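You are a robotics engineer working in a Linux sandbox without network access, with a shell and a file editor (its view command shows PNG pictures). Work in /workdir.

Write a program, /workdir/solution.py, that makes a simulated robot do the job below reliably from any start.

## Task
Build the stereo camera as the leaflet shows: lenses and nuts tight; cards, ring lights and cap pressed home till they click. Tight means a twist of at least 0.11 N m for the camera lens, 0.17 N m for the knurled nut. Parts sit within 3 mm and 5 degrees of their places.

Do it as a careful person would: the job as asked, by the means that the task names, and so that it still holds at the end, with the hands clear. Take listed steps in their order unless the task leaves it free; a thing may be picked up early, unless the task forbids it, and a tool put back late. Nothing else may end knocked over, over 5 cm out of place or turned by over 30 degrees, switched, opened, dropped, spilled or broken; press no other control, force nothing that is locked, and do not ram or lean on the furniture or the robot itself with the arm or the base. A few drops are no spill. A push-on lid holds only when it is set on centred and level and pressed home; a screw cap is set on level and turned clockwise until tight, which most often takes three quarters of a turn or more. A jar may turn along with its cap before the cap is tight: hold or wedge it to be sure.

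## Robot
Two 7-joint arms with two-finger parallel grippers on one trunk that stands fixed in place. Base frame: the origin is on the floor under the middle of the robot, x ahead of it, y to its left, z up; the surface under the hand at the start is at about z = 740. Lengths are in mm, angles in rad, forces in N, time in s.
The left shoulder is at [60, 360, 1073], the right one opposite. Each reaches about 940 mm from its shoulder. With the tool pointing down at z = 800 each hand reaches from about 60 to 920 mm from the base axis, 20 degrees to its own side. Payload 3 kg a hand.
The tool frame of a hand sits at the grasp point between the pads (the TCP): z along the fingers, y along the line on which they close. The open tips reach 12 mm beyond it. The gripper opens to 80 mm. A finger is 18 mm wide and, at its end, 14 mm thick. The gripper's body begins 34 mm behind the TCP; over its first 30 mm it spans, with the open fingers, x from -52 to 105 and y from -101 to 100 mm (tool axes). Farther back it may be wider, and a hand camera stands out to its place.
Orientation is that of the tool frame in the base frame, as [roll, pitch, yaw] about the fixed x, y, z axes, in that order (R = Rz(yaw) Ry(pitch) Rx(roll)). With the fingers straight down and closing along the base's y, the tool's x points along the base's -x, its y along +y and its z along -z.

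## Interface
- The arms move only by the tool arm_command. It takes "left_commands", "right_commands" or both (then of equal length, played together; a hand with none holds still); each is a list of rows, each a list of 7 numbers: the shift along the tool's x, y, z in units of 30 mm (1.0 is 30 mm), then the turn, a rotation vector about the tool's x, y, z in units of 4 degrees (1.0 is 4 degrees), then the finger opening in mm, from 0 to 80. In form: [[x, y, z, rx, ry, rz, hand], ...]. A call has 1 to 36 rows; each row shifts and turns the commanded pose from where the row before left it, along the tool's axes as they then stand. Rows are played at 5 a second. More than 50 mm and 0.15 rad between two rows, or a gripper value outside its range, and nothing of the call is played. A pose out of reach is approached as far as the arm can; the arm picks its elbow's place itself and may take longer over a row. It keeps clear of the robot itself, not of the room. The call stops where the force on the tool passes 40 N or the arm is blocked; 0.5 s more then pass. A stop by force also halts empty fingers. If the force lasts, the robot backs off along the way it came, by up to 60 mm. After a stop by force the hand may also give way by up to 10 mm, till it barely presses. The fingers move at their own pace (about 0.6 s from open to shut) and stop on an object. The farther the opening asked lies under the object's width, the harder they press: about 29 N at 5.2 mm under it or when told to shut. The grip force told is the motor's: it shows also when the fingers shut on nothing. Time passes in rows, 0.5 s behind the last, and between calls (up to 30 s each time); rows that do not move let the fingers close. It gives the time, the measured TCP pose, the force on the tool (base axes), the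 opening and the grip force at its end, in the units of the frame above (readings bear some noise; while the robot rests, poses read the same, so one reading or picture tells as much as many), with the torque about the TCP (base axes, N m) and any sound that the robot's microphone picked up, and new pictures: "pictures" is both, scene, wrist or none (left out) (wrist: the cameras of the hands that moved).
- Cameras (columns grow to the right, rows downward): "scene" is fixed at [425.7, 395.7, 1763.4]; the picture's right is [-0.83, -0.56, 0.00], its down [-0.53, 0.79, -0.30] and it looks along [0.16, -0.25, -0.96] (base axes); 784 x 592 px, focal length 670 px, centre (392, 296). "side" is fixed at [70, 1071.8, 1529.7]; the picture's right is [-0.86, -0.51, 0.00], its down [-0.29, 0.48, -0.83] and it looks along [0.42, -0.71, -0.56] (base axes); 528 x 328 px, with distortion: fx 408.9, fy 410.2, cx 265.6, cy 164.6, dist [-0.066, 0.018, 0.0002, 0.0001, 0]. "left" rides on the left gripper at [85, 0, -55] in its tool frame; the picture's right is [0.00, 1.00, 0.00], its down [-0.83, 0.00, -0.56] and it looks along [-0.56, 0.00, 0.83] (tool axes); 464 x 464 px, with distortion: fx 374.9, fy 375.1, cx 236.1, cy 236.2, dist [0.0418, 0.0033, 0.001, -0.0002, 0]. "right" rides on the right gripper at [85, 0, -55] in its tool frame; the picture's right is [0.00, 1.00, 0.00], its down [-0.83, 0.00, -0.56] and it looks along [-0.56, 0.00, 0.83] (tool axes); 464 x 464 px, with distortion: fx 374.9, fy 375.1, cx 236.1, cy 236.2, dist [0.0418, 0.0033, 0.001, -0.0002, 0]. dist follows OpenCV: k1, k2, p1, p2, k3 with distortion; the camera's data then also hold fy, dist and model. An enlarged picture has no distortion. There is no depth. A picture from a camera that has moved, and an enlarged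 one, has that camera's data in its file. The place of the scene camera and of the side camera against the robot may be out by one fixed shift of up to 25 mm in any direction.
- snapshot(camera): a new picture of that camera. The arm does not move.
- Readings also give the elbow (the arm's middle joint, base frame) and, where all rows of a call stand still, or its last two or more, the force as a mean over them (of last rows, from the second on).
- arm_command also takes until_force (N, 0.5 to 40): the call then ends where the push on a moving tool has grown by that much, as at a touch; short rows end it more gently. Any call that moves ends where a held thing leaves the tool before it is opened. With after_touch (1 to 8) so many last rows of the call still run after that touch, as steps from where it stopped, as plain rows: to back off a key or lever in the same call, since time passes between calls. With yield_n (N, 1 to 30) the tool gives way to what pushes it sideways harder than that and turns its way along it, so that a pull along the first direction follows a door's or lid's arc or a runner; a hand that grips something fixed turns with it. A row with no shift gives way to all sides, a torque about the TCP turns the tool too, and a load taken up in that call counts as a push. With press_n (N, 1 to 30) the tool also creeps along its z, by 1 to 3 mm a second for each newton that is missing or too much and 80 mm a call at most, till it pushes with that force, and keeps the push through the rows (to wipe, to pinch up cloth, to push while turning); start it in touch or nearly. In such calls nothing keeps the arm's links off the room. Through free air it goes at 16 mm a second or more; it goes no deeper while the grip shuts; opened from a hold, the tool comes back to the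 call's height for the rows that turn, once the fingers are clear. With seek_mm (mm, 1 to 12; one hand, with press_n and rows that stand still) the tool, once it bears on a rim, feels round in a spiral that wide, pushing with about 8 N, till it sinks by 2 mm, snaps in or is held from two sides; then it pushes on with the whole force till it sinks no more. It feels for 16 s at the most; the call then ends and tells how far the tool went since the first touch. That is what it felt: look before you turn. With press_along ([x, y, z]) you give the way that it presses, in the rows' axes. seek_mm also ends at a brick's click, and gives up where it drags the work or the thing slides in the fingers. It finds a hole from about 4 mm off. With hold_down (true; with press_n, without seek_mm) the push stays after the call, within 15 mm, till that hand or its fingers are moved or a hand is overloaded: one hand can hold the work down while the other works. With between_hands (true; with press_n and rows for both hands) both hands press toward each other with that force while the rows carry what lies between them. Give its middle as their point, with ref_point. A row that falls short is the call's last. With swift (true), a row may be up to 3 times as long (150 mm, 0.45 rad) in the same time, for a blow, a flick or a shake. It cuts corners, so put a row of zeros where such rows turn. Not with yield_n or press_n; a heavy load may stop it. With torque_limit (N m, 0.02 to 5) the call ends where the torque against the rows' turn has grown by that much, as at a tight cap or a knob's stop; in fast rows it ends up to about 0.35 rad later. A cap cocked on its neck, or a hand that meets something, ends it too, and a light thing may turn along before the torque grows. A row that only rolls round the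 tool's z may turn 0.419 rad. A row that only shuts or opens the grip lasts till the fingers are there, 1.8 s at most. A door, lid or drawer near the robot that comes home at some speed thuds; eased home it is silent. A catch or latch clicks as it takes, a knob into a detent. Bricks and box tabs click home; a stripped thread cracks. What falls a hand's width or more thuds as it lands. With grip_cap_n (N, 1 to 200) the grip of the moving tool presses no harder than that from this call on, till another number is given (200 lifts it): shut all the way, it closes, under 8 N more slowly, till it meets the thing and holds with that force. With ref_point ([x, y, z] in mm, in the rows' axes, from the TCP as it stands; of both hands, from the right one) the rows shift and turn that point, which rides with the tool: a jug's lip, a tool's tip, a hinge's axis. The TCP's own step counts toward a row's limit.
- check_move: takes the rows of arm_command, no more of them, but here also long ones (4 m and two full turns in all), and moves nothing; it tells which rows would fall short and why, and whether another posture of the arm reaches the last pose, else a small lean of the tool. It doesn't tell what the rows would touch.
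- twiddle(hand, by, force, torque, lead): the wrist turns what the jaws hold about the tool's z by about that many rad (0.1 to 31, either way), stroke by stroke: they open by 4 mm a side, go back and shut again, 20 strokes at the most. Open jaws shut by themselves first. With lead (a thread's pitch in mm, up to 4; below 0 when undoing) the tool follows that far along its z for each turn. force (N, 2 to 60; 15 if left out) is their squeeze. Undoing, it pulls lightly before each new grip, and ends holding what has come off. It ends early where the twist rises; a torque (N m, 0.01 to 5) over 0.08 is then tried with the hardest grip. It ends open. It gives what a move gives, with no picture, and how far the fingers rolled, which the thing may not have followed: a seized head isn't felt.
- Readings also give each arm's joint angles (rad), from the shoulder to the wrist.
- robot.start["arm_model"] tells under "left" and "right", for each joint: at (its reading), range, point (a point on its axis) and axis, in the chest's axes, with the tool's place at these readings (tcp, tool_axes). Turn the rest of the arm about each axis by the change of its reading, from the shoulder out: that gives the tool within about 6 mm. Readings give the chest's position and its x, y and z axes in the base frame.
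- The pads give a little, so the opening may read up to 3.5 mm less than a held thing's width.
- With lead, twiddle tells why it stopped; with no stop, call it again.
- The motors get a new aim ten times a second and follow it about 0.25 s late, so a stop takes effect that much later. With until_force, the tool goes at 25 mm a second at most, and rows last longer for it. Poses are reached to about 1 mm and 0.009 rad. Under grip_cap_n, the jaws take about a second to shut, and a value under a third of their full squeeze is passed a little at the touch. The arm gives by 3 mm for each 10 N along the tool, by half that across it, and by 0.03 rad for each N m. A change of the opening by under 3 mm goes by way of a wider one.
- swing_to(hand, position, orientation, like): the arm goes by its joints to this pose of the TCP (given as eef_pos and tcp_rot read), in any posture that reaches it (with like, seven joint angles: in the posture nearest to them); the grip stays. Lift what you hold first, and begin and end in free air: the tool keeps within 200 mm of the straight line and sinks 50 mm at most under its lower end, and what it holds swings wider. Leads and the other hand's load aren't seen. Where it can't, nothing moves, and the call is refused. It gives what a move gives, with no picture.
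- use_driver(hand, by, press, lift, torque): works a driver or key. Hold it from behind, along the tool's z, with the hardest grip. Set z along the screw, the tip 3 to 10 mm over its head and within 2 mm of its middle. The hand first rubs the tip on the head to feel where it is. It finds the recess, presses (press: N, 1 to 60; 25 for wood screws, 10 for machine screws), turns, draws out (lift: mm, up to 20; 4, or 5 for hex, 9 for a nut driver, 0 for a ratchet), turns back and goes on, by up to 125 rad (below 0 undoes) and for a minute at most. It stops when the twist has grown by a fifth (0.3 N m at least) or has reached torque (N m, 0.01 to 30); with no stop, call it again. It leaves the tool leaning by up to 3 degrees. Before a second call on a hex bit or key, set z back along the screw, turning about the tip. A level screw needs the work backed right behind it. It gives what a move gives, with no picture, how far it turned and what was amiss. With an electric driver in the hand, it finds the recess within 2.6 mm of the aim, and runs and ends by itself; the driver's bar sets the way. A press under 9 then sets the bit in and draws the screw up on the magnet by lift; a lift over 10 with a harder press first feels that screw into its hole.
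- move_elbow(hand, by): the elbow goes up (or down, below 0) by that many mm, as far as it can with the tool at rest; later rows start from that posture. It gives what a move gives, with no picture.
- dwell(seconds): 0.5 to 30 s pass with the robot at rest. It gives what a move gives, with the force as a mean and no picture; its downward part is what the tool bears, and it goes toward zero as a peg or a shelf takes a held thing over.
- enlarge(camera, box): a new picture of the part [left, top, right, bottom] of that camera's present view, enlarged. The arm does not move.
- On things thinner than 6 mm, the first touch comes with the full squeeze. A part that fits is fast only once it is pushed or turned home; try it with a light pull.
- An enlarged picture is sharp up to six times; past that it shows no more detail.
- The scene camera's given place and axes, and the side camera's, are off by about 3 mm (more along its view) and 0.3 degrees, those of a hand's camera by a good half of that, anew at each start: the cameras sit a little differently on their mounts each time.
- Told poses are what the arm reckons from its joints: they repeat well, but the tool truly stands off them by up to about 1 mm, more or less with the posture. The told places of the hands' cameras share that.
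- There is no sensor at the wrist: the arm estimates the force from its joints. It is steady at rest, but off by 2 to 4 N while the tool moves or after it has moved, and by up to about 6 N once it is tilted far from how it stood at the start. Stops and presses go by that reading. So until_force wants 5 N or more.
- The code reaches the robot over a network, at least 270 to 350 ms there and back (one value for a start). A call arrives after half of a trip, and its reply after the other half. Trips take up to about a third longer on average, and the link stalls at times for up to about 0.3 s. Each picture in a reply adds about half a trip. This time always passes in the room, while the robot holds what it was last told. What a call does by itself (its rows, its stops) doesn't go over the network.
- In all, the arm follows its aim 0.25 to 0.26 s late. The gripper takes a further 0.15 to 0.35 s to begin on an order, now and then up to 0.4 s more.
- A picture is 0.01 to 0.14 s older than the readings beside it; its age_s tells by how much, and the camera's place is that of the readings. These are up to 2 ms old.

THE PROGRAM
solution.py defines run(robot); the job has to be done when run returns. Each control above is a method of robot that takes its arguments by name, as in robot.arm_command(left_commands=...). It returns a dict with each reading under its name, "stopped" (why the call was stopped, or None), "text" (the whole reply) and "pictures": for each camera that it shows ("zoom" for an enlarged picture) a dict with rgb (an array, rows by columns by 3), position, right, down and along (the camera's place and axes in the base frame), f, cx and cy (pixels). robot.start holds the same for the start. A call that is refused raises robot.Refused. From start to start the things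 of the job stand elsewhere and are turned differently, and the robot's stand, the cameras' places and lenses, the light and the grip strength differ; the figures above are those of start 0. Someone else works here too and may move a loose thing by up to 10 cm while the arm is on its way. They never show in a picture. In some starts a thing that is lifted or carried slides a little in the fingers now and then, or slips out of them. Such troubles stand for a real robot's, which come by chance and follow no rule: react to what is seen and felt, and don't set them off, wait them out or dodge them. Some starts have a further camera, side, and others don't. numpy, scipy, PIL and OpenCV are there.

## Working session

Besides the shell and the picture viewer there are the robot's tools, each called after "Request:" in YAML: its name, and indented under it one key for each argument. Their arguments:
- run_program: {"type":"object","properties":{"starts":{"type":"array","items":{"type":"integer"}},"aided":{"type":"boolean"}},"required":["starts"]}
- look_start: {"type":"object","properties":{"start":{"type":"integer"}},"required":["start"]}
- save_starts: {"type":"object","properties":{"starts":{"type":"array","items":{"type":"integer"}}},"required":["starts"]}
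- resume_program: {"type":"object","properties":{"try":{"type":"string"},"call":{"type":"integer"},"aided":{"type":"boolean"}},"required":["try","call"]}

Start 0 reads:
t: 0.0
left_eef_pos: [494.6, 341.7, 1043.7]
left_tcp_rot: [3.142, 0.0, -3.141]
left_wrist_force: [0.0, 0.0, 0.0]
left_wrist_torque: [0.0, 0.0, 0.0]
left_grip_width: 80.0
left_grip_force: 0.0
left_joint angles: [0.028, -0.307, 0.014, 2.477, 0.005, 0.972, 0.038]
left_elbow: [42.8, 359.0, 1399.0]
right_eef_pos: [581.2, -173.9, 1032.7]
right_tcp_rot: [-3.141, 0.0, 3.141]
right_wrist_force: [0.0, 0.0, 0.0]
right_wrist_torque: [0.0, 0.0, 0.0]
right_grip_width: 80.0
right_grip_force: 0.0
right_joint angles: [0.258, 0.058, 0.087, 2.101, -0.007, 0.983, 0.347]
right_elbow: [154.9, -327.9, 1383.9]
chest position: [0.2, -0.0, 1072.7]
chest axes: [[1.0, -0.0002, 0.0], [0.0002, 1.0, 0.0], [0.0, 0.0, 1.0]]
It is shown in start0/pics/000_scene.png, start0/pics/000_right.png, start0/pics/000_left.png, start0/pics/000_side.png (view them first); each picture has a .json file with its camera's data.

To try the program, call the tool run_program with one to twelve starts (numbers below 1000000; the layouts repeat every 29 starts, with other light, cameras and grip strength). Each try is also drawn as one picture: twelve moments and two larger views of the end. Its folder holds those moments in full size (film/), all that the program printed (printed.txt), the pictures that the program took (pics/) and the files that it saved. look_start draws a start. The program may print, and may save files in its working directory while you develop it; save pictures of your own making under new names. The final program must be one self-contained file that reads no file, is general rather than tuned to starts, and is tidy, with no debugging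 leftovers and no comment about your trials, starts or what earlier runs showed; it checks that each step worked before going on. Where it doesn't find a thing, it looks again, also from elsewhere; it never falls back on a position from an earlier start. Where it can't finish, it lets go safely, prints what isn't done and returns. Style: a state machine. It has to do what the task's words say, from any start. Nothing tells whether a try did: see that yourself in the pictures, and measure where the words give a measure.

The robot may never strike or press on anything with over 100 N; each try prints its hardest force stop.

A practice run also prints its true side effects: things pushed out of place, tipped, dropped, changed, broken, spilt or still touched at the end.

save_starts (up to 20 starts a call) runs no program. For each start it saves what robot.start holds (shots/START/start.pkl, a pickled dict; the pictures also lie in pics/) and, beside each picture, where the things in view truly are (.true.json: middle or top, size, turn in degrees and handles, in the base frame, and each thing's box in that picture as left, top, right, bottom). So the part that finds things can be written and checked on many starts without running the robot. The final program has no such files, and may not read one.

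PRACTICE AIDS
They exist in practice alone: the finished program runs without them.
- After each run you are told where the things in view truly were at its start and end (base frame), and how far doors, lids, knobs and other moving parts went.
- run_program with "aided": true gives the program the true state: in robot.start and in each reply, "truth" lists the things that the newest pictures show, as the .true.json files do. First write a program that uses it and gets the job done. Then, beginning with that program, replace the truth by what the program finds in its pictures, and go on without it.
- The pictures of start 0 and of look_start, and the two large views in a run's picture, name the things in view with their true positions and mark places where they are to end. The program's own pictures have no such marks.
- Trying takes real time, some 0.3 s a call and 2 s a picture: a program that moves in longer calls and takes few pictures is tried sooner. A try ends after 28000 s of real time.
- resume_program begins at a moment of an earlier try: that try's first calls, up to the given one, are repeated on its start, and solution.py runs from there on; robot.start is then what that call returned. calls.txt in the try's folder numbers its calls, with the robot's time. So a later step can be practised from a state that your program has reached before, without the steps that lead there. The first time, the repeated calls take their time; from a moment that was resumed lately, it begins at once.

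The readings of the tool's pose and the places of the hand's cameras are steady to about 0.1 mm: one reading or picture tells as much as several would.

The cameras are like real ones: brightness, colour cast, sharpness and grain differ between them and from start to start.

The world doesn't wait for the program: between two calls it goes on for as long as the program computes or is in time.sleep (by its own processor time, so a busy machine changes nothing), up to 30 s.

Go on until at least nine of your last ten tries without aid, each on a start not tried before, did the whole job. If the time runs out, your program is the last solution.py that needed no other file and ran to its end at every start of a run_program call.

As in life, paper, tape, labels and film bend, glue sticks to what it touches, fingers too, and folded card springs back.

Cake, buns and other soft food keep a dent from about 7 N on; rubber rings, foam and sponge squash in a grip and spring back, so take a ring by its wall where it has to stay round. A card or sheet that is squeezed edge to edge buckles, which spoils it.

```bash
cd /workdir; ls -laR . | head -50; cat start0/pics/*.json; nproc; free -g; python3 -c "import cv2, scipy, numpy; print(cv2.__version__, scipy.__version__, numpy.__version__)"; pip list 2>/dev/null
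```

```text
.:
total 16
drwxr-xr-x  4 agent agent 4096 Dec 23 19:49 .
drwxr-xr-x 22 root  root  4096 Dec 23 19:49 ..
drwxr-xr-x  2 agent agent 4096 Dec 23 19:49 pics
drwxr-xr-x  3 agent agent 4096 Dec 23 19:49 start0

./pics:
total 8
drwxr-xr-x 2 agent agent 4096 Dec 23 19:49 .
drwxr-xr-x 4 agent agent 4096 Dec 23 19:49 ..

./start0:
total 12
drwxr-xr-x 3 agent agent 4096 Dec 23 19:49 .
drwxr-xr-x 4 agent agent 4096 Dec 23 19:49 ..
drwxr-xr-x 2 agent agent 4096 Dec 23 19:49 pics

./start0/pics:
total 1572
drwxr-xr-x 2 agent agent   4096 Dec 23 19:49 .
drwxr-xr-x 3 agent agent   4096 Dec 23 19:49 ..
-rw-r--r-- 1 agent agent    268 Jan  1  1970 000_left.json
-rw-r--r-- 1 agent agent 303815 Jan  1  1970 000_left.png
-rw-r--r-- 1 agent agent    271 Jan  1  1970 000_right.json
-rw-r--r-- 1 agent agent 266866 Jan  1  1970 000_right.png
-rw-r--r-- 1 agent agent    197 Jan  1  1970 000_scene.json
-rw-r--r-- 1 agent agent 691652 Jan  1  1970 000_scene.png
-rw-r--r-- 1 agent agent    271 Jan  1  1970 000_side.json
-rw-r--r-- 1 agent agent 312442 Jan  1  1970 000_side.png
{"position": [409.4, 340.8, 1099.6], "right": [0.0015, 1.0, 0.0018], "down": [0.827, -0.0023, 0.5621], "along": [0.5621, 0.0006, -0.827], "f": 374.9, "cx": 236.1, "cy": 236.2, "fy": 375.1, "dist": [0.0418, 0.0033, 0.001, -0.0002, 0], "model": "radial", "age_s": 0.102}{"position": [496.1, -174.0, 1087.9], "right": [0.0009, 1.0, 0.0012], "down": [0.8273, -0.0014, 0.5617], "along": [0.5617, 0.0005, -0.8273], "f": 374.9, "cx": 236.1, "cy": 236.2, "fy": 375.1, "dist": [0.0418, 0.0033, 0.001, -0.0002, 0], "model": "radial", "age_s": 0.075}{"position": [425.7, 395.7, 1763.4], "right": [-0.8318, -0.5551, 0.0], "down": [-0.5303, 0.7947, -0.2953], "along": [0.1639, -0.2456, -0.9554], "f": 669.9, "cx": 392.0, "cy": 296.0, "age_s":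 0.073}{"position": [70.0, 1071.8, 1529.7], "right": [-0.8589, -0.5121, 0.0], "down": [-0.2887, 0.4842, -0.826], "along": [0.423, -0.7095, -0.5637], "f": 408.9, "cx": 265.6, "cy": 164.6, "fy": 410.2, "dist": [-0.066, 0.018, 0.0002, 0.0001, 0], "model": "radial", "age_s": 0.089}2
               total        used        free      shared  buff/cache   available
Mem:               3           0           3           0           0           3
Swap:              0           0           0
4.12.0 1.16.1 2.3.5
```

View /workdir/start0/pics/000_scene.png

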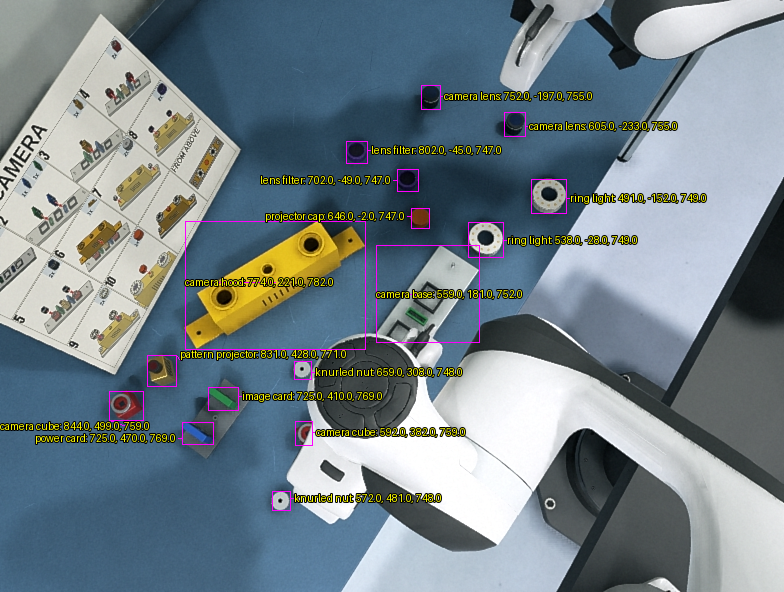

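View /workdir/start0/pics/000_right.png

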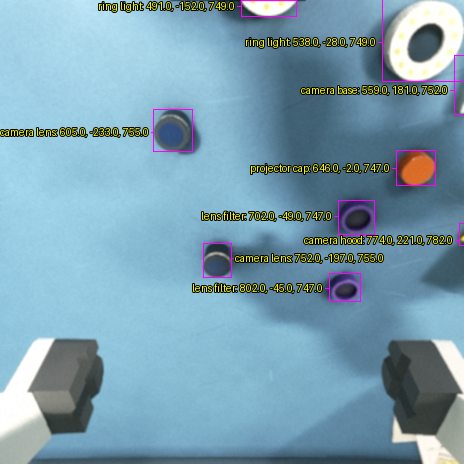

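View /workdir/start0/pics/000_left.png

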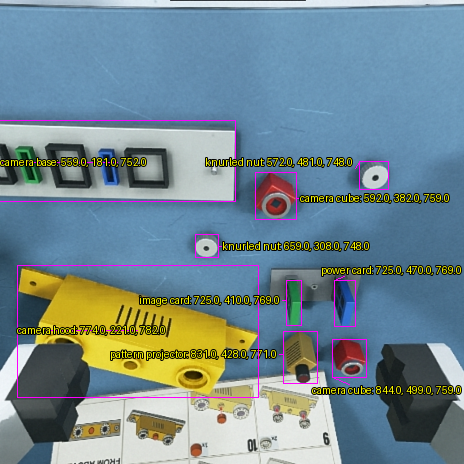

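View /workdir/start0/pics/000_side.png

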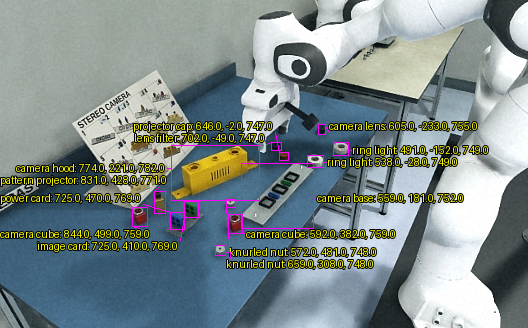

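Request:
save_starts:
  starts: [0,1,2,3,4,5,6,7,8,9,10,11,12,13,14,15,16,17,18,19]

```text
shots/0: start.pkl, pics/000_scene.true.json, pics/000_right.true.json, pics/000_left.true.json, pics/000_side.true.json
shots/1: start.pkl, pics/000_scene.true.json, pics/000_right.true.json, pics/000_left.true.json, pics/000_side.true.json
shots/2: start.pkl, pics/000_scene.true.json, pics/000_right.true.json, pics/000_left.true.json, pics/000_side.true.json
shots/3: start.pkl, pics/000_scene.true.json, pics/000_right.true.json, pics/000_left.true.json, pics/000_side.true.json
shots/4: start.pkl, pics/000_scene.true.json, pics/000_right.true.json, pics/000_left.true.json, pics/000_side.true.json
shots/5: start.pkl, pics/000_scene.true.json, pics/000_right.true.json, pics/000_left.true.json, pics/000_side.true.json
shots/6: start.pkl, pics/000_scene.true.json, pics/000_right.true.json, pics/000_left.true.json, pics/000_side.true.json
shots/7: start.pkl, pics/000_scene.true.json, pics/000_right.true.json, pics/000_left.true.json, pics/000_side.true.json
shots/8: start.pkl, pics/000_scene.true.json, pics/000_right.true.json, pics/000_left.true.json, pics/000_side.true.json
shots/9: start.pkl, pics/000_scene.true.json, pics/000_right.true.json, pics/000_left.true.json, pics/000_side.true.json
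shots/10: start.pkl, pics/000_scene.true.json, pics/000_right.true.json, pics/000_left.true.json, pics/000_side.true.json
shots/11: start.pkl, pics/000_scene.true.json, pics/000_right.true.json, pics/000_left.true.json, pics/000_side.true.json
shots/12: start.pkl, pics/000_scene.true.json, pics/000_right.true.json, pics/000_left.true.json, pics/000_side.true.json
shots/13: start.pkl, pics/000_scene.true.json, pics/000_right.true.json, pics/000_left.true.json, pics/000_side.true.json
shots/14: start.pkl, pics/000_scene.true.json, pics/000_right.true.json, pics/000_left.true.json, pics/000_side.true.json
shots/15: start.pkl, pics/000_scene.true.json, pics/000_right.true.json, pics/000_left.true.json, pics/000_side.true.json
shots/16: start.pkl, pics/000_scene.true.json, pics/000_right.true.json, pics/000_left.true.json, pics/000_side.true.json
shots/17: start.pkl, pics/000_scene.true.json, pics/000_right.true.json, pics/000_left.true.json, pics/000_side.true.json
shots/18: start.pkl, pics/000_scene.true.json, pics/000_right.true.json, pics/000_left.true.json, pics/000_side.true.json
shots/19: start.pkl, pics/000_scene.true.json, pics/000_right.true.json, pics/000_left.true.json, pics/000_side.true.json
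```

```bash
cd /workdir; cat > solution.py <<'EOF'
import numpy as np, cv2
def run(robot):
    print({k:(v if k!='pictures' else list(v)) for k,v in robot.start.items()})
    for box in ([0,10,245,380],[60,10,200,150],[120,70,250,200],[0,110,130,240],[60,140,200,280],[0,220,130,350],[70,240,200,380]):
        r=robot.enlarge(camera='scene',box=box)
        print(r['text'], r['pictures']['zoom']['rgb'].shape)
    print({k:(v if k!='pictures' else list(v)) for k,v in r.items()})
    print({k:v for k,v in r['pictures']['zoom'].items() if k!='rgb'})
EOF
```

```text
(no output)
```

Request:
run_program:
  starts: [0]
  aided: true

```text
start 0: the program ran to its end; ended at 4 s after 7 calls; force stops 0; side effects: none; picture: runs/002_start0/film.png
truly, at the start (base frame, mm): camera base middle [559.0, 181.0, 752.0], turned 89.0 degrees; camera cube middle [592.0, 382.0, 759.0], turned 149.0 degrees; camera cube middle [844.0, 499.0, 759.0], turned -112.0 degrees; pattern projector middle [831.0, 428.0, 771.0], turned -128.0 degrees; camera hood middle [774.0, 221.0, 782.0], turned -113.0 degrees; lens filter middle [802.0, -45.0, 747.0], turned -93.0 degrees; lens filter middle [702.0, -49.0, 747.0], turned 156.0 degrees; image card middle [725.0, 410.0, 769.0], turned -90.0 degrees; power card middle [725.0, 470.0, 769.0], turned -90.0 degrees; camera lens middle [605.0, -233.0, 755.0], turned -65.0 degrees; camera lens middle [752.0, -197.0, 755.0], turned 3.0 degrees; knurled nut middle [572.0, 481.0, 748.0], turned 138.0 degrees; ring light middle [538.0, -28.0, 749.0], turned -76.0 degrees; knurled nut middle [659.0, 308.0, 748.0], turned -15.0 degrees; ring light middle [491.0, -152.0, 749.0], turned -33.0 degrees; projector cap middle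 [646.0, -2.0, 747.0], turned 78.0 degrees
truly, at the end (base frame, mm): camera base middle [559.0, 181.0, 752.0], turned 89.0 degrees; camera cube middle [592.0, 382.0, 759.0], turned 149.0 degrees; camera cube middle [844.0, 499.0, 759.0], turned -112.0 degrees; pattern projector middle [831.0, 428.0, 771.0], turned -128.0 degrees; camera hood middle [774.0, 221.0, 782.0], turned -113.0 degrees; lens filter middle [802.0, -45.0, 747.0], turned -93.0 degrees; lens filter middle [702.0, -49.0, 747.0], turned 156.0 degrees; image card middle [725.0, 410.0, 769.0], turned -90.0 degrees; power card middle [725.0, 470.0, 769.0], turned -90.0 degrees; camera lens middle [605.0, -233.0, 755.0], turned -65.0 degrees; camera lens middle [752.0, -197.0, 755.0], turned 3.0 degrees; knurled nut middle [572.0, 481.0, 748.0], turned 138.0 degrees; ring light middle [538.0, -28.0, 749.0], turned -76.0 degrees; knurled nut middle [659.0, 308.0, 748.0], turned -15.0 degrees; ring light middle [491.0, -152.0, 749.0], turned -33.0 degrees; projector cap middle [646.0, -2.0, 747.0], turned 78.0 degrees
e', 'centre': [559.0, 181.0, 752.0], 'size': [320.0, 75.0, 25.0], 'yaw': 89.0, 'tilt': 0, 'foot_top_z': [740.0, 765.0]}, {'name': 'camera cube', 'centre': [592.0, 382.0, 759.0], 'size': [30.0, 30.0, 38.0], 'yaw': 149.0, 'tilt': 0, 'foot_top_z': [740.0, 778.0]}, {'name': 'camera cube', 'centre': [844.0, 499.0, 759.0], 'size': [30.0, 30.0, 38.0], 'yaw': -112.0, 'tilt': 0, 'foot_top_z': [740.0, 778.0]}, {'name': 'pattern projector', 'centre': [831.0, 428.0, 771.0], 'size': [24.0, 34.0, 62.0], 'yaw': -128.0, 'tilt': 0, 'foot_top_z': [740.0, 802.0]}, {'name': 'camera hood', 'centre': [774.0, 221.0, 782.0], 'size': [310.0, 54.0, 84.0], 'yaw': -113.0, 'tilt': 0, 'foot_top_z': [740.0, 824.0]},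 {'name': 'lens filter', 'centre': [802.0, -45.0, 747.0], 'size': [34.0, 34.0, 14.0], 'yaw': -93.0, 'tilt': 0, 'foot_top_z': [740.0, 754.0]}, {'name': 'lens filter', 'centre': [702.0, -49.0, 747.0], 'size': [34.0, 34.0, 14.0], 'yaw': 156.0, 'tilt': 0, 'foot_top_z': [740.0, 754.0]}, {'name': 'image card', 'centre': [725.0, 410.0, 769.0], 'size': [10.0, 38.0, 48.0], 'yaw': -90.0, 'tilt': 0, 'foot_top_z': [745.0, 793.0]}, {'name': 'power card', 'centre': [725.0, 470.0, 769.0], 'size': [10.0, 38.0, 48.0], 'yaw': -90.0, 'tilt': 0, 'foot_top_z': [745.0, 793.0]}, {'name': 'camera lens', 'centre': [605.0, -233.0, 755.0], 'size': [30.0, 30.0, 31.0], 'yaw': -65.0, 'tilt': 0, 'foot_top_z': [740.0, 771.0]}, {'name': 'camera lens', 'centre': [752.0, -197.0, 755.0], 'size': [30.0, 30.0, 31.0], 'yaw': 3.0, 'tilt': 0, 'foot_top_z': [740.0, 771.0]}, {'name': 'knurled nut', 'centre': [572.0, 481.0, 748.0], 'size': [25.0, 25.0, 16.0], 'yaw': 138.0, 'tilt': 0, 'foot_top_z': [740.0, 756.0]}, {'name': 'ring light', 'centre': [538.0, -28.0, 749.0], 'size': [54.0, 54.0, 18.0], 'yaw': -76.0, 'tilt': 0, 'foot_top_z': [740.0, 758.0]}, {'name': 'knurled nut', 'centre': [659.0, 308.0, 748.0], 'size': [25.0, 25.0, 16.0], 'yaw': -15.0, 'tilt': 0, 'foot_top_z': [740.0, 756.0]}, {'name': 'ring light', 'centre': [491.0, -152.0, 749.0], 'size': [54.0, 54.0, 18.0], 'yaw': -33.0, 'tilt': 0, 'foot_top_z': [740.0, 758.0]}, {'name': 'projector cap', 'centre': [646.0, -2.0, 747.0], 'size': [30.0, 30.0, 15.0], 'yaw': 78.0, 'tilt': 0, 'foot_top_z': [740.0, 755.0]}], 'pictures': ['zoom']}
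{'position': array([ 425.7,  395.7, 1763.4]), 'right': array([-0.8318, -0.5551,  0.    ]), 'down': array([-0.5303,  0.7947, -0.2953]), 'along': array([ 0.1639, -0.2456, -0.9554]), 'f': 2832.8, 'cx': 1478.7, 'cy': 236.8, 'age_s': 0.1}
```

```bash
cd /workdir; ls -R runs | head -50; head -c 6000 runs/002_start0/printed.txt; cat runs/002_start0/calls.txt; ls -R shots/0; cat shots/0/pics/000_scene.true.json
```

```text
runs:
002_start0

runs/002_start0:
calls.txt
film
film.png
pics
printed.txt
solution.py

runs/002_start0/film:
00_0s.png
01_0s.png
02_0s.png
03_0s.png
04_0s.png
05_0s.png
06_4s.png
07_4s.png
08_4s.png
09_4s.png
10_4s.png
11_4s.png

runs/002_start0/pics:
000_left.json
000_left.png
000_right.json
000_right.png
000_scene.json
000_scene.png
000_side.json
000_side.png
001_zoom.json
001_zoom.png
002_zoom.json
002_zoom.png
003_zoom.json
003_zoom.png
004_zoom.json
004_zoom.png
005_zoom.json
005_zoom.png
006_zoom.json
006_zoom.png
007_zoom.json
007_zoom.png
{'stopped': None, 'text': 't: 0.0\nleft_eef_pos: [494.6, 341.7, 1043.7]\nleft_tcp_rot: [3.142, 0.0, -3.141]\nleft_wrist_force: [0.0, 0.0, 0.0]\nleft_wrist_torque: [0.0, 0.0, 0.0]\nleft_grip_width: 80.0\nleft_grip_force: 0.0\nleft_joint angles: [0.028, -0.307, 0.014, 2.477, 0.005, 0.972, 0.038]\nleft_elbow: [42.8, 359.0, 1399.0]\nright_eef_pos: [581.2, -173.9, 1032.7]\nright_tcp_rot: [-3.141, 0.0, 3.141]\nright_wrist_force: [0.0, 0.0, 0.0]\nright_wrist_torque: [0.0, 0.0, 0.0]\nright_grip_width: 80.0\nright_grip_force: 0.0\nright_joint angles: [0.258, 0.058, 0.087, 2.101, -0.007, 0.983, 0.347]\nright_elbow: [154.9, -327.9, 1383.9]\nchest position: [0.2, -0.0, 1072.7]\nchest axes: [[1.0, -0.0002, 0.0], [0.0002, 1.0, 0.0], [0.0, 0.0, 1.0]]', 't': 0.0, 'left_eef_pos': [494.6, 341.7, 1043.7], 'left_tcp_rot': [3.142, 0.0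, -3.141], 'left_wrist_force': [0.0, 0.0, 0.0], 'left_wrist_torque': [0.0, 0.0, 0.0], 'left_grip_width': 80.0, 'left_grip_force': 0.0, 'left_joint angles': [0.028, -0.307, 0.014, 2.477, 0.005, 0.972, 0.038], 'left_elbow': [42.8, 359.0, 1399.0], 'right_eef_pos': [581.2, -173.9, 1032.7], 'right_tcp_rot': [-3.141, 0.0, 3.141], 'right_wrist_force': [0.0, 0.0, 0.0], 'right_wrist_torque': [0.0, 0.0, 0.0], 'right_grip_width': 80.0, 'right_grip_force': 0.0, 'right_joint angles': [0.258, 0.058, 0.087, 2.101, -0.007, 0.983, 0.347], 'right_elbow': [154.9, -327.9, 1383.9], 'chest position': [0.2, -0.0, 1072.7], 'chest axes': [[1.0, -0.0002, 0.0], [0.0002, 1.0, 0.0], [0.0, 0.0, 1.0]], 'truth': [{'name': 'camera base', 'centre': [559.0, 181.0, 752.0], 'size': [320.0, 75.0, 25.0], 'yaw': 89.0, 'tilt': 0, 'foot_top_z': [740.0, 765.0]}, {'name': 'camera cube', 'centre': [592.0, 382.0, 759.0], 'size': [30.0, 30.0, 38.0], 'yaw': 149.0, 'tilt': 0, 'foot_top_z': [740.0, 778.0]}, {'name': 'camera cube', 'centre': [844.0, 499.0, 759.0], 'size': [30.0, 30.0, 38.0], 'yaw': -112.0, 'tilt': 0, 'foot_top_z': [740.0, 778.0]}, {'name': 'pattern projector', 'centre': [831.0, 428.0, 771.0], 'size': [24.0, 34.0, 62.0], 'yaw': -128.0, 'tilt': 0, 'foot_top_z': [740.0, 802.0]}, {'name': 'camera hood', 'centre': [774.0, 221.0, 782.0], 'size': [310.0, 54.0, 84.0], 'yaw': -113.0, 'tilt': 0, 'foot_top_z': [740.0, 824.0]}, {'name': 'lens filter', 'centre': [802.0, -45.0, 747.0], 'size': [34.0, 34.0, 14.0], 'yaw': -93.0, 'tilt': 0, 'foot_top_z': [740.0, 754.0]}, {'name': 'lens filter', 'centre': [702.0, -49.0, 747.0], 'size': [34.0, 34.0, 14.0], 'yaw': 156.0, 'tilt': 0, 'foot_top_z': [740.0, 754.0]}, {'name': 'image card', 'centre': [725.0, 410.0, 769.0], 'size': [10.0, 38.0, 48.0], 'yaw': -90.0, 'tilt': 0, 'foot_top_z':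 [745.0, 793.0]}, {'name': 'power card', 'centre': [725.0, 470.0, 769.0], 'size': [10.0, 38.0, 48.0], 'yaw': -90.0, 'tilt': 0, 'foot_top_z': [745.0, 793.0]}, {'name': 'camera lens', 'centre': [605.0, -233.0, 755.0], 'size': [30.0, 30.0, 31.0], 'yaw': -65.0, 'tilt': 0, 'foot_top_z': [740.0, 771.0]}, {'name': 'camera lens', 'centre': [752.0, -197.0, 755.0], 'size': [30.0, 30.0, 31.0], 'yaw': 3.0, 'tilt': 0, 'foot_top_z': [740.0, 771.0]}, {'name': 'knurled nut', 'centre': [572.0, 481.0, 748.0], 'size': [25.0, 25.0, 16.0], 'yaw': 138.0, 'tilt': 0, 'foot_top_z': [740.0, 756.0]}, {'name': 'ring light', 'centre': [538.0, -28.0, 749.0], 'size': [54.0, 54.0, 18.0], 'yaw': -76.0, 'tilt': 0, 'foot_top_z': [740.0, 758.0]}, {'name': 'knurled nut', 'centre': [659.0, 308.0, 748.0], 'size': [25.0, 25.0, 16.0], 'yaw': -15.0, 'tilt': 0, 'foot_top_z': [740.0, 756.0]}, {'name': 'ring light', 'centre': [491.0, -152.0, 749.0], 'size': [54.0, 54.0, 18.0], 'yaw': -33.0, 'tilt': 0, 'foot_top_z': [740.0, 758.0]}, {'name': 'projector cap', 'centre': [646.0, -2.0, 747.0], 'size': [30.0, 30.0, 15.0], 'yaw': 78.0, 'tilt': 0, 'foot_top_z': [740.0, 755.0]}], 'pictures': ['scene', 'right', 'left', 'side'], 'arm_model': {'left': {'at': [0.02775, -0.307, 0.01379, 2.47645, 0.00454, 0.97162, 0.0377], 'range': [[-2.86234, 2.86234], [-1.72788, 1.72788], [-2.86234, 2.86234], [0.10472, 3.03687], [-2.86234, 2.86234], [-0.57596, 3.12414], [-3.64774, 2.07694]], 'point': [[60.0, 360.0, 0.0], [60.0, 360.0, 0.0], [-35.4, 362.6, 301.2], [43.1, 359.3, 326.2], [406.6, 345.1, 177.9], [406.6, 345.1, 177.9], [494.5, 341.8, 70.9]], 'axis': [[0.0, 0.0, -1.0], [0.0277, 0.9996, 0.0], [0.302, -0.0084, -0.9533], [0.0408, 0.9992, 0.0042], [-0.8255, 0.0314, 0.5636], [0.0383, 0.9993, 0.0004], [-0.0004, -0.0004, 1.0]], 'slides': [False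, False, False, False, False, False, False], 'tcp': [494.6, 341.8, -29.1], 'tool_axes': [[-1.0, 0.0005, -0.0004], [0.0005, 1.0, 0.0004], [0.0004, 0.0004, -1.0]]}, 'right': {'at': [0.25761, 0.05707, 0.08674, 2.10155, -0.00611, 0.98349, 0.3475], 'range': [[-2.86234, 2.86234], [-1.72788, 1.72788], [-2.86234, 2.86234], [0.10472, 3.03687], [-2.86234, 2.86234], [-0.57596, 3.12414], [-3.64774, 2.07694]], 'point': [[60.0, -360.0, 0.0], [60.0, -360.0, 0.0], [77.4, -355.4, 315.5], [154.9, -327.6, 310.8], [498.6, -203.7, 166.6], [498.6, -203.7, 166.6], [581.3, -173.7, 59.6]], 'axis': [[0.0, 0.0, 1.0], [-0.2547, 0.967, 0.0], [0.0551, 0.0145, 0.9984], [-0.3374, 0.9413, 0.0049], [0.7825, 0.2834, -0.5544], [-0.3406, 0.9402, -0.0002], [-0.0002, -0.0002, -1.0]], 'slides': [False, False, False, False, False, False, False], 'tcp': [581.3, -173.7, -40.4], 'tool_axes': [[-1.0, 0.0, 0.0002], [0.0, 1.0, -0.0002], [-0.0002, -0.0002, -1.0]]}}}
1.60 times; it has an f, cx and cy of its own (592, 784, 3)
4.23 times; it has an f, cx and cy of its own (592, 784, 3)
4.55 times; it has an f, cx and cy of its own (592, 784, 3)
4.55 times; it has an f, cx and cy of its own (592, 784, 3)
4.23 times; it has an f, cx and cy of its own (592, 784, 3)
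4.55 times; it has an f, cx and cy of its own (592, 784, 3)
4.23 times; it has an f, cx and cy of its own (592, 784, 3)
{'stopped': None, 'text': '4.23 times; it has an f, cx and cy of its own', '4.23 times; it has an f, cx and cy of its own': '', 'truth': [{'name': 'camera base', 'centre': [559.0, 181.0, 752.0], 'size': [320.1 0.2 s enlarge
2 0.7 s enlarge
3 1.3 s enlarge
4 1.8 s enlarge
5 2.4 s enlarge
6 2.9 s enlarge
7 3.4 s enlarge
shots/0:
pics
start.pkl

shots/0/pics:
000_left.json
000_left.png
000_left.true.json
000_right.json
000_right.png
000_right.true.json
000_scene.json
000_scene.png
000_scene.true.json
000_side.json
000_side.png
000_side.true.json
{"time_s": 0.0, "things": [{"name": "camera base", "centre": [559.0, 181.0, 752.0], "size": [320.0, 75.0, 25.0], "yaw": 89.0, "tilt": 0, "foot_top_z": [740.0, 765.0], "box": [376, 245, 479, 342]}, {"name": "camera cube", "centre": [592.0, 382.0, 759.0], "size": [30.0, 30.0, 38.0], "yaw": 149.0, "tilt": 0, "foot_top_z": [740.0, 778.0], "box": [295, 421, 312, 445]}, {"name": "camera cube", "centre": [844.0, 499.0, 759.0], "size": [30.0, 30.0, 38.0], "yaw": -112.0, "tilt": 0, "foot_top_z": [740.0, 778.0], "box": [109, 391, 143, 420]}, {"name": "pattern projector", "centre": [831.0, 428.0, 771.0], "size": [24.0, 34.0, 62.0], "yaw": -128.0, "tilt": 0, "foot_top_z": [740.0, 802.0], "box": [147, 355, 176, 386]}, {"name": "camera hood", "centre": [774.0, 221.0, 782.0], "size": [310.0, 54.0, 84.0], "yaw": -113.0, "tilt": 0, "foot_top_z": [740.0, 824.0], "box": [185, 221, 365, 349]}, {"name": "lens filter", "centre": [802.0, -45.0, 747.0], "size": [34.0, 34.0, 14.0], "yaw": -93.0, "tilt": 0, "foot_top_z": [740.0, 754.0], "box": [346, 141, 367, 163]}, {"name": "lens filter", "centre": [702.0, -49.0, 747.0], "size": [34.0, 34.0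, 14.0], "yaw": 156.0, "tilt": 0, "foot_top_z": [740.0, 754.0], "box": [397, 169, 418, 191]}, {"name": "image card", "centre": [725.0, 410.0, 769.0], "size": [10.0, 38.0, 48.0], "yaw": -90.0, "tilt": 0, "foot_top_z": [745.0, 793.0], "box": [208, 387, 238, 410]}, {"name": "power card", "centre": [725.0, 470.0, 769.0], "size": [10.0, 38.0, 48.0], "yaw": -90.0, "tilt": 0, "foot_top_z": [745.0, 793.0], "box": [182, 422, 213, 444]}, {"name": "camera lens", "centre": [605.0, -233.0, 755.0], "size": [30.0, 30.0, 31.0], "yaw": -65.0, "tilt": 0, "foot_top_z": [740.0, 771.0], "box": [504, 112, 525, 136]}, {"name": "camera lens", "centre": [752.0, -197.0, 755.0], "size": [30.0, 30.0, 31.0], "yaw": 3.0, "tilt": 0, "foot_top_z": [740.0, 771.0], "box": [421, 85, 440, 109]}, {"name": "knurled nut", "centre": [572.0, 481.0, 748.0], "size": [25.0, 25.0, 16.0], "yaw": 138.0, "tilt": 0, "foot_top_z": [740.0, 756.0], "box": [272, 491, 290, 510]}, {"name": "ring light", "centre": [538.0, -28.0, 749.0], "size": [54.0, 54.0, 18.0], "yaw": -76.0, "tilt": 0, "foot_top_z": [740.0, 758.0], "box": [468, 222, 503, 257]}, {"name": "knurled nut", "centre": [659.0, 308.0, 748.0], "size": [25.0, 25.0, 16.0], "yaw": -15.0, "tilt": 0, "foot_top_z": [740.0, 756.0], "box": [294, 361, 311, 379]}, {"name": "ring light", "centre": [491.0, -152.0, 749.0], "size": [54.0, 54.0, 18.0], "yaw": -33.0, "tilt": 0, "foot_top_z": [740.0, 758.0], "box": [531, 179, 566, 213]}, {"name": "projector cap", "centre": [646.0, -2.0, 747.0], "size": [30.0, 30.0, 15.0], "yaw": 78.0, "tilt": 0, "foot_top_z": [740.0, 755.0], "box": [411, 208, 429, 228]}]}
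```

View /workdir/runs/002_start0/pics/001_zoom.png

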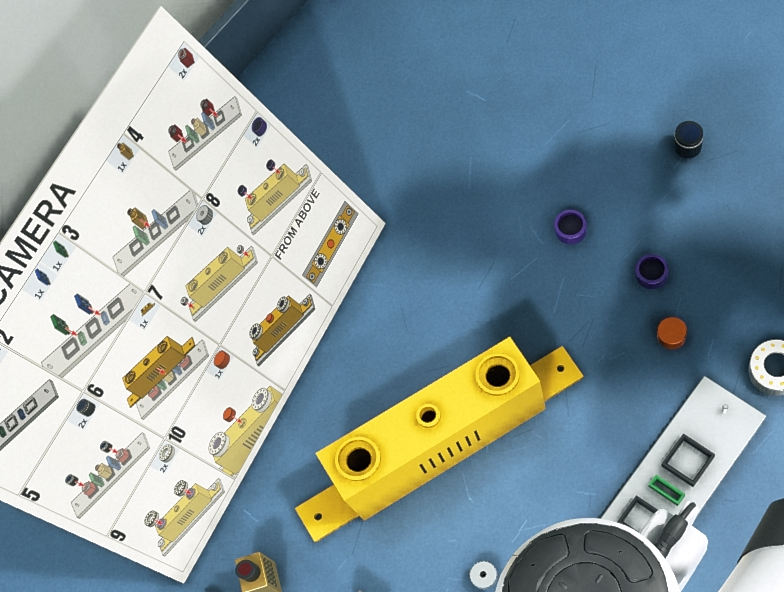

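View /workdir/runs/002_start0/pics/003_zoom.png

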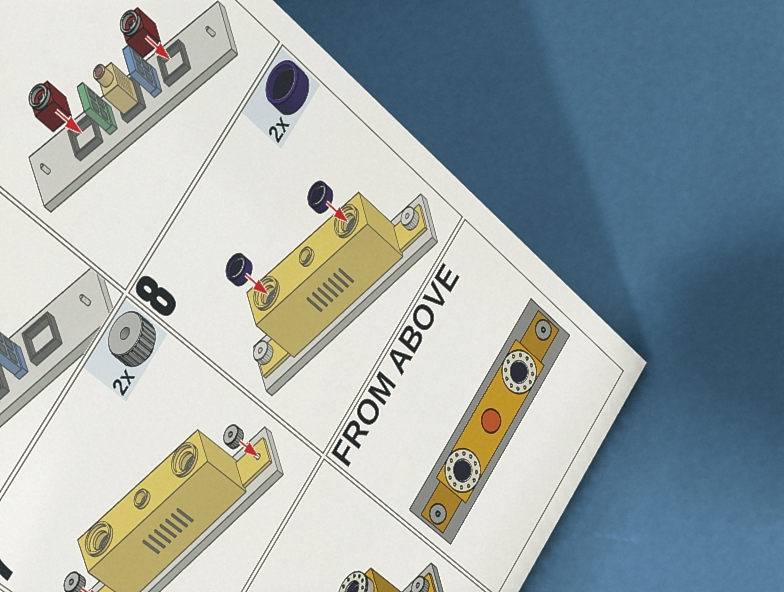

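```bash
cd /workdir; cat > mont.py <<'EOF'
import sys, cv2, numpy as np
def mont(files, out, cols, scale=1.0, label=True):
    ims=[]
    for f in files:
        im=cv2.imread(f) if isinstance(f,str) else f
        im=cv2.resize(im,None,fx=scale,fy=scale,interpolation=cv2.INTER_AREA if scale<1 else cv2.INTER_CUBIC)
        if label and isinstance(f,str): cv2.putText(im,'/'.join(f.split('/')[-3:]).replace('/pics',''),(3,12),0,0.4,(0,0,255),1)
        ims.append(im)
    h=max(i.shape[0] for i in ims); w=max(i.shape[1] for i in ims)
    rows=(len(ims)+cols-1)//cols
    M=np.zeros((rows*h,cols*w,3),np.uint8)
    for k,im in enumerate(ims):
        M[k//cols*h:k//cols*h+im.shape[0],k%cols*w:k%cols*w+im.shape[1]]=im
    cv2.imwrite(out,M)
if __name__=='__main__':
    mont(sys.argv[4:],sys.argv[1],int(sys.argv[2]),float(sys.argv[3]))
EOF
mkdir -p v; python3 mont.py v/m.png 3 0.65 shots/{1,2,3,4,5,6,7,8,9}/pics/000_scene.png
```

```text
(no output)
```

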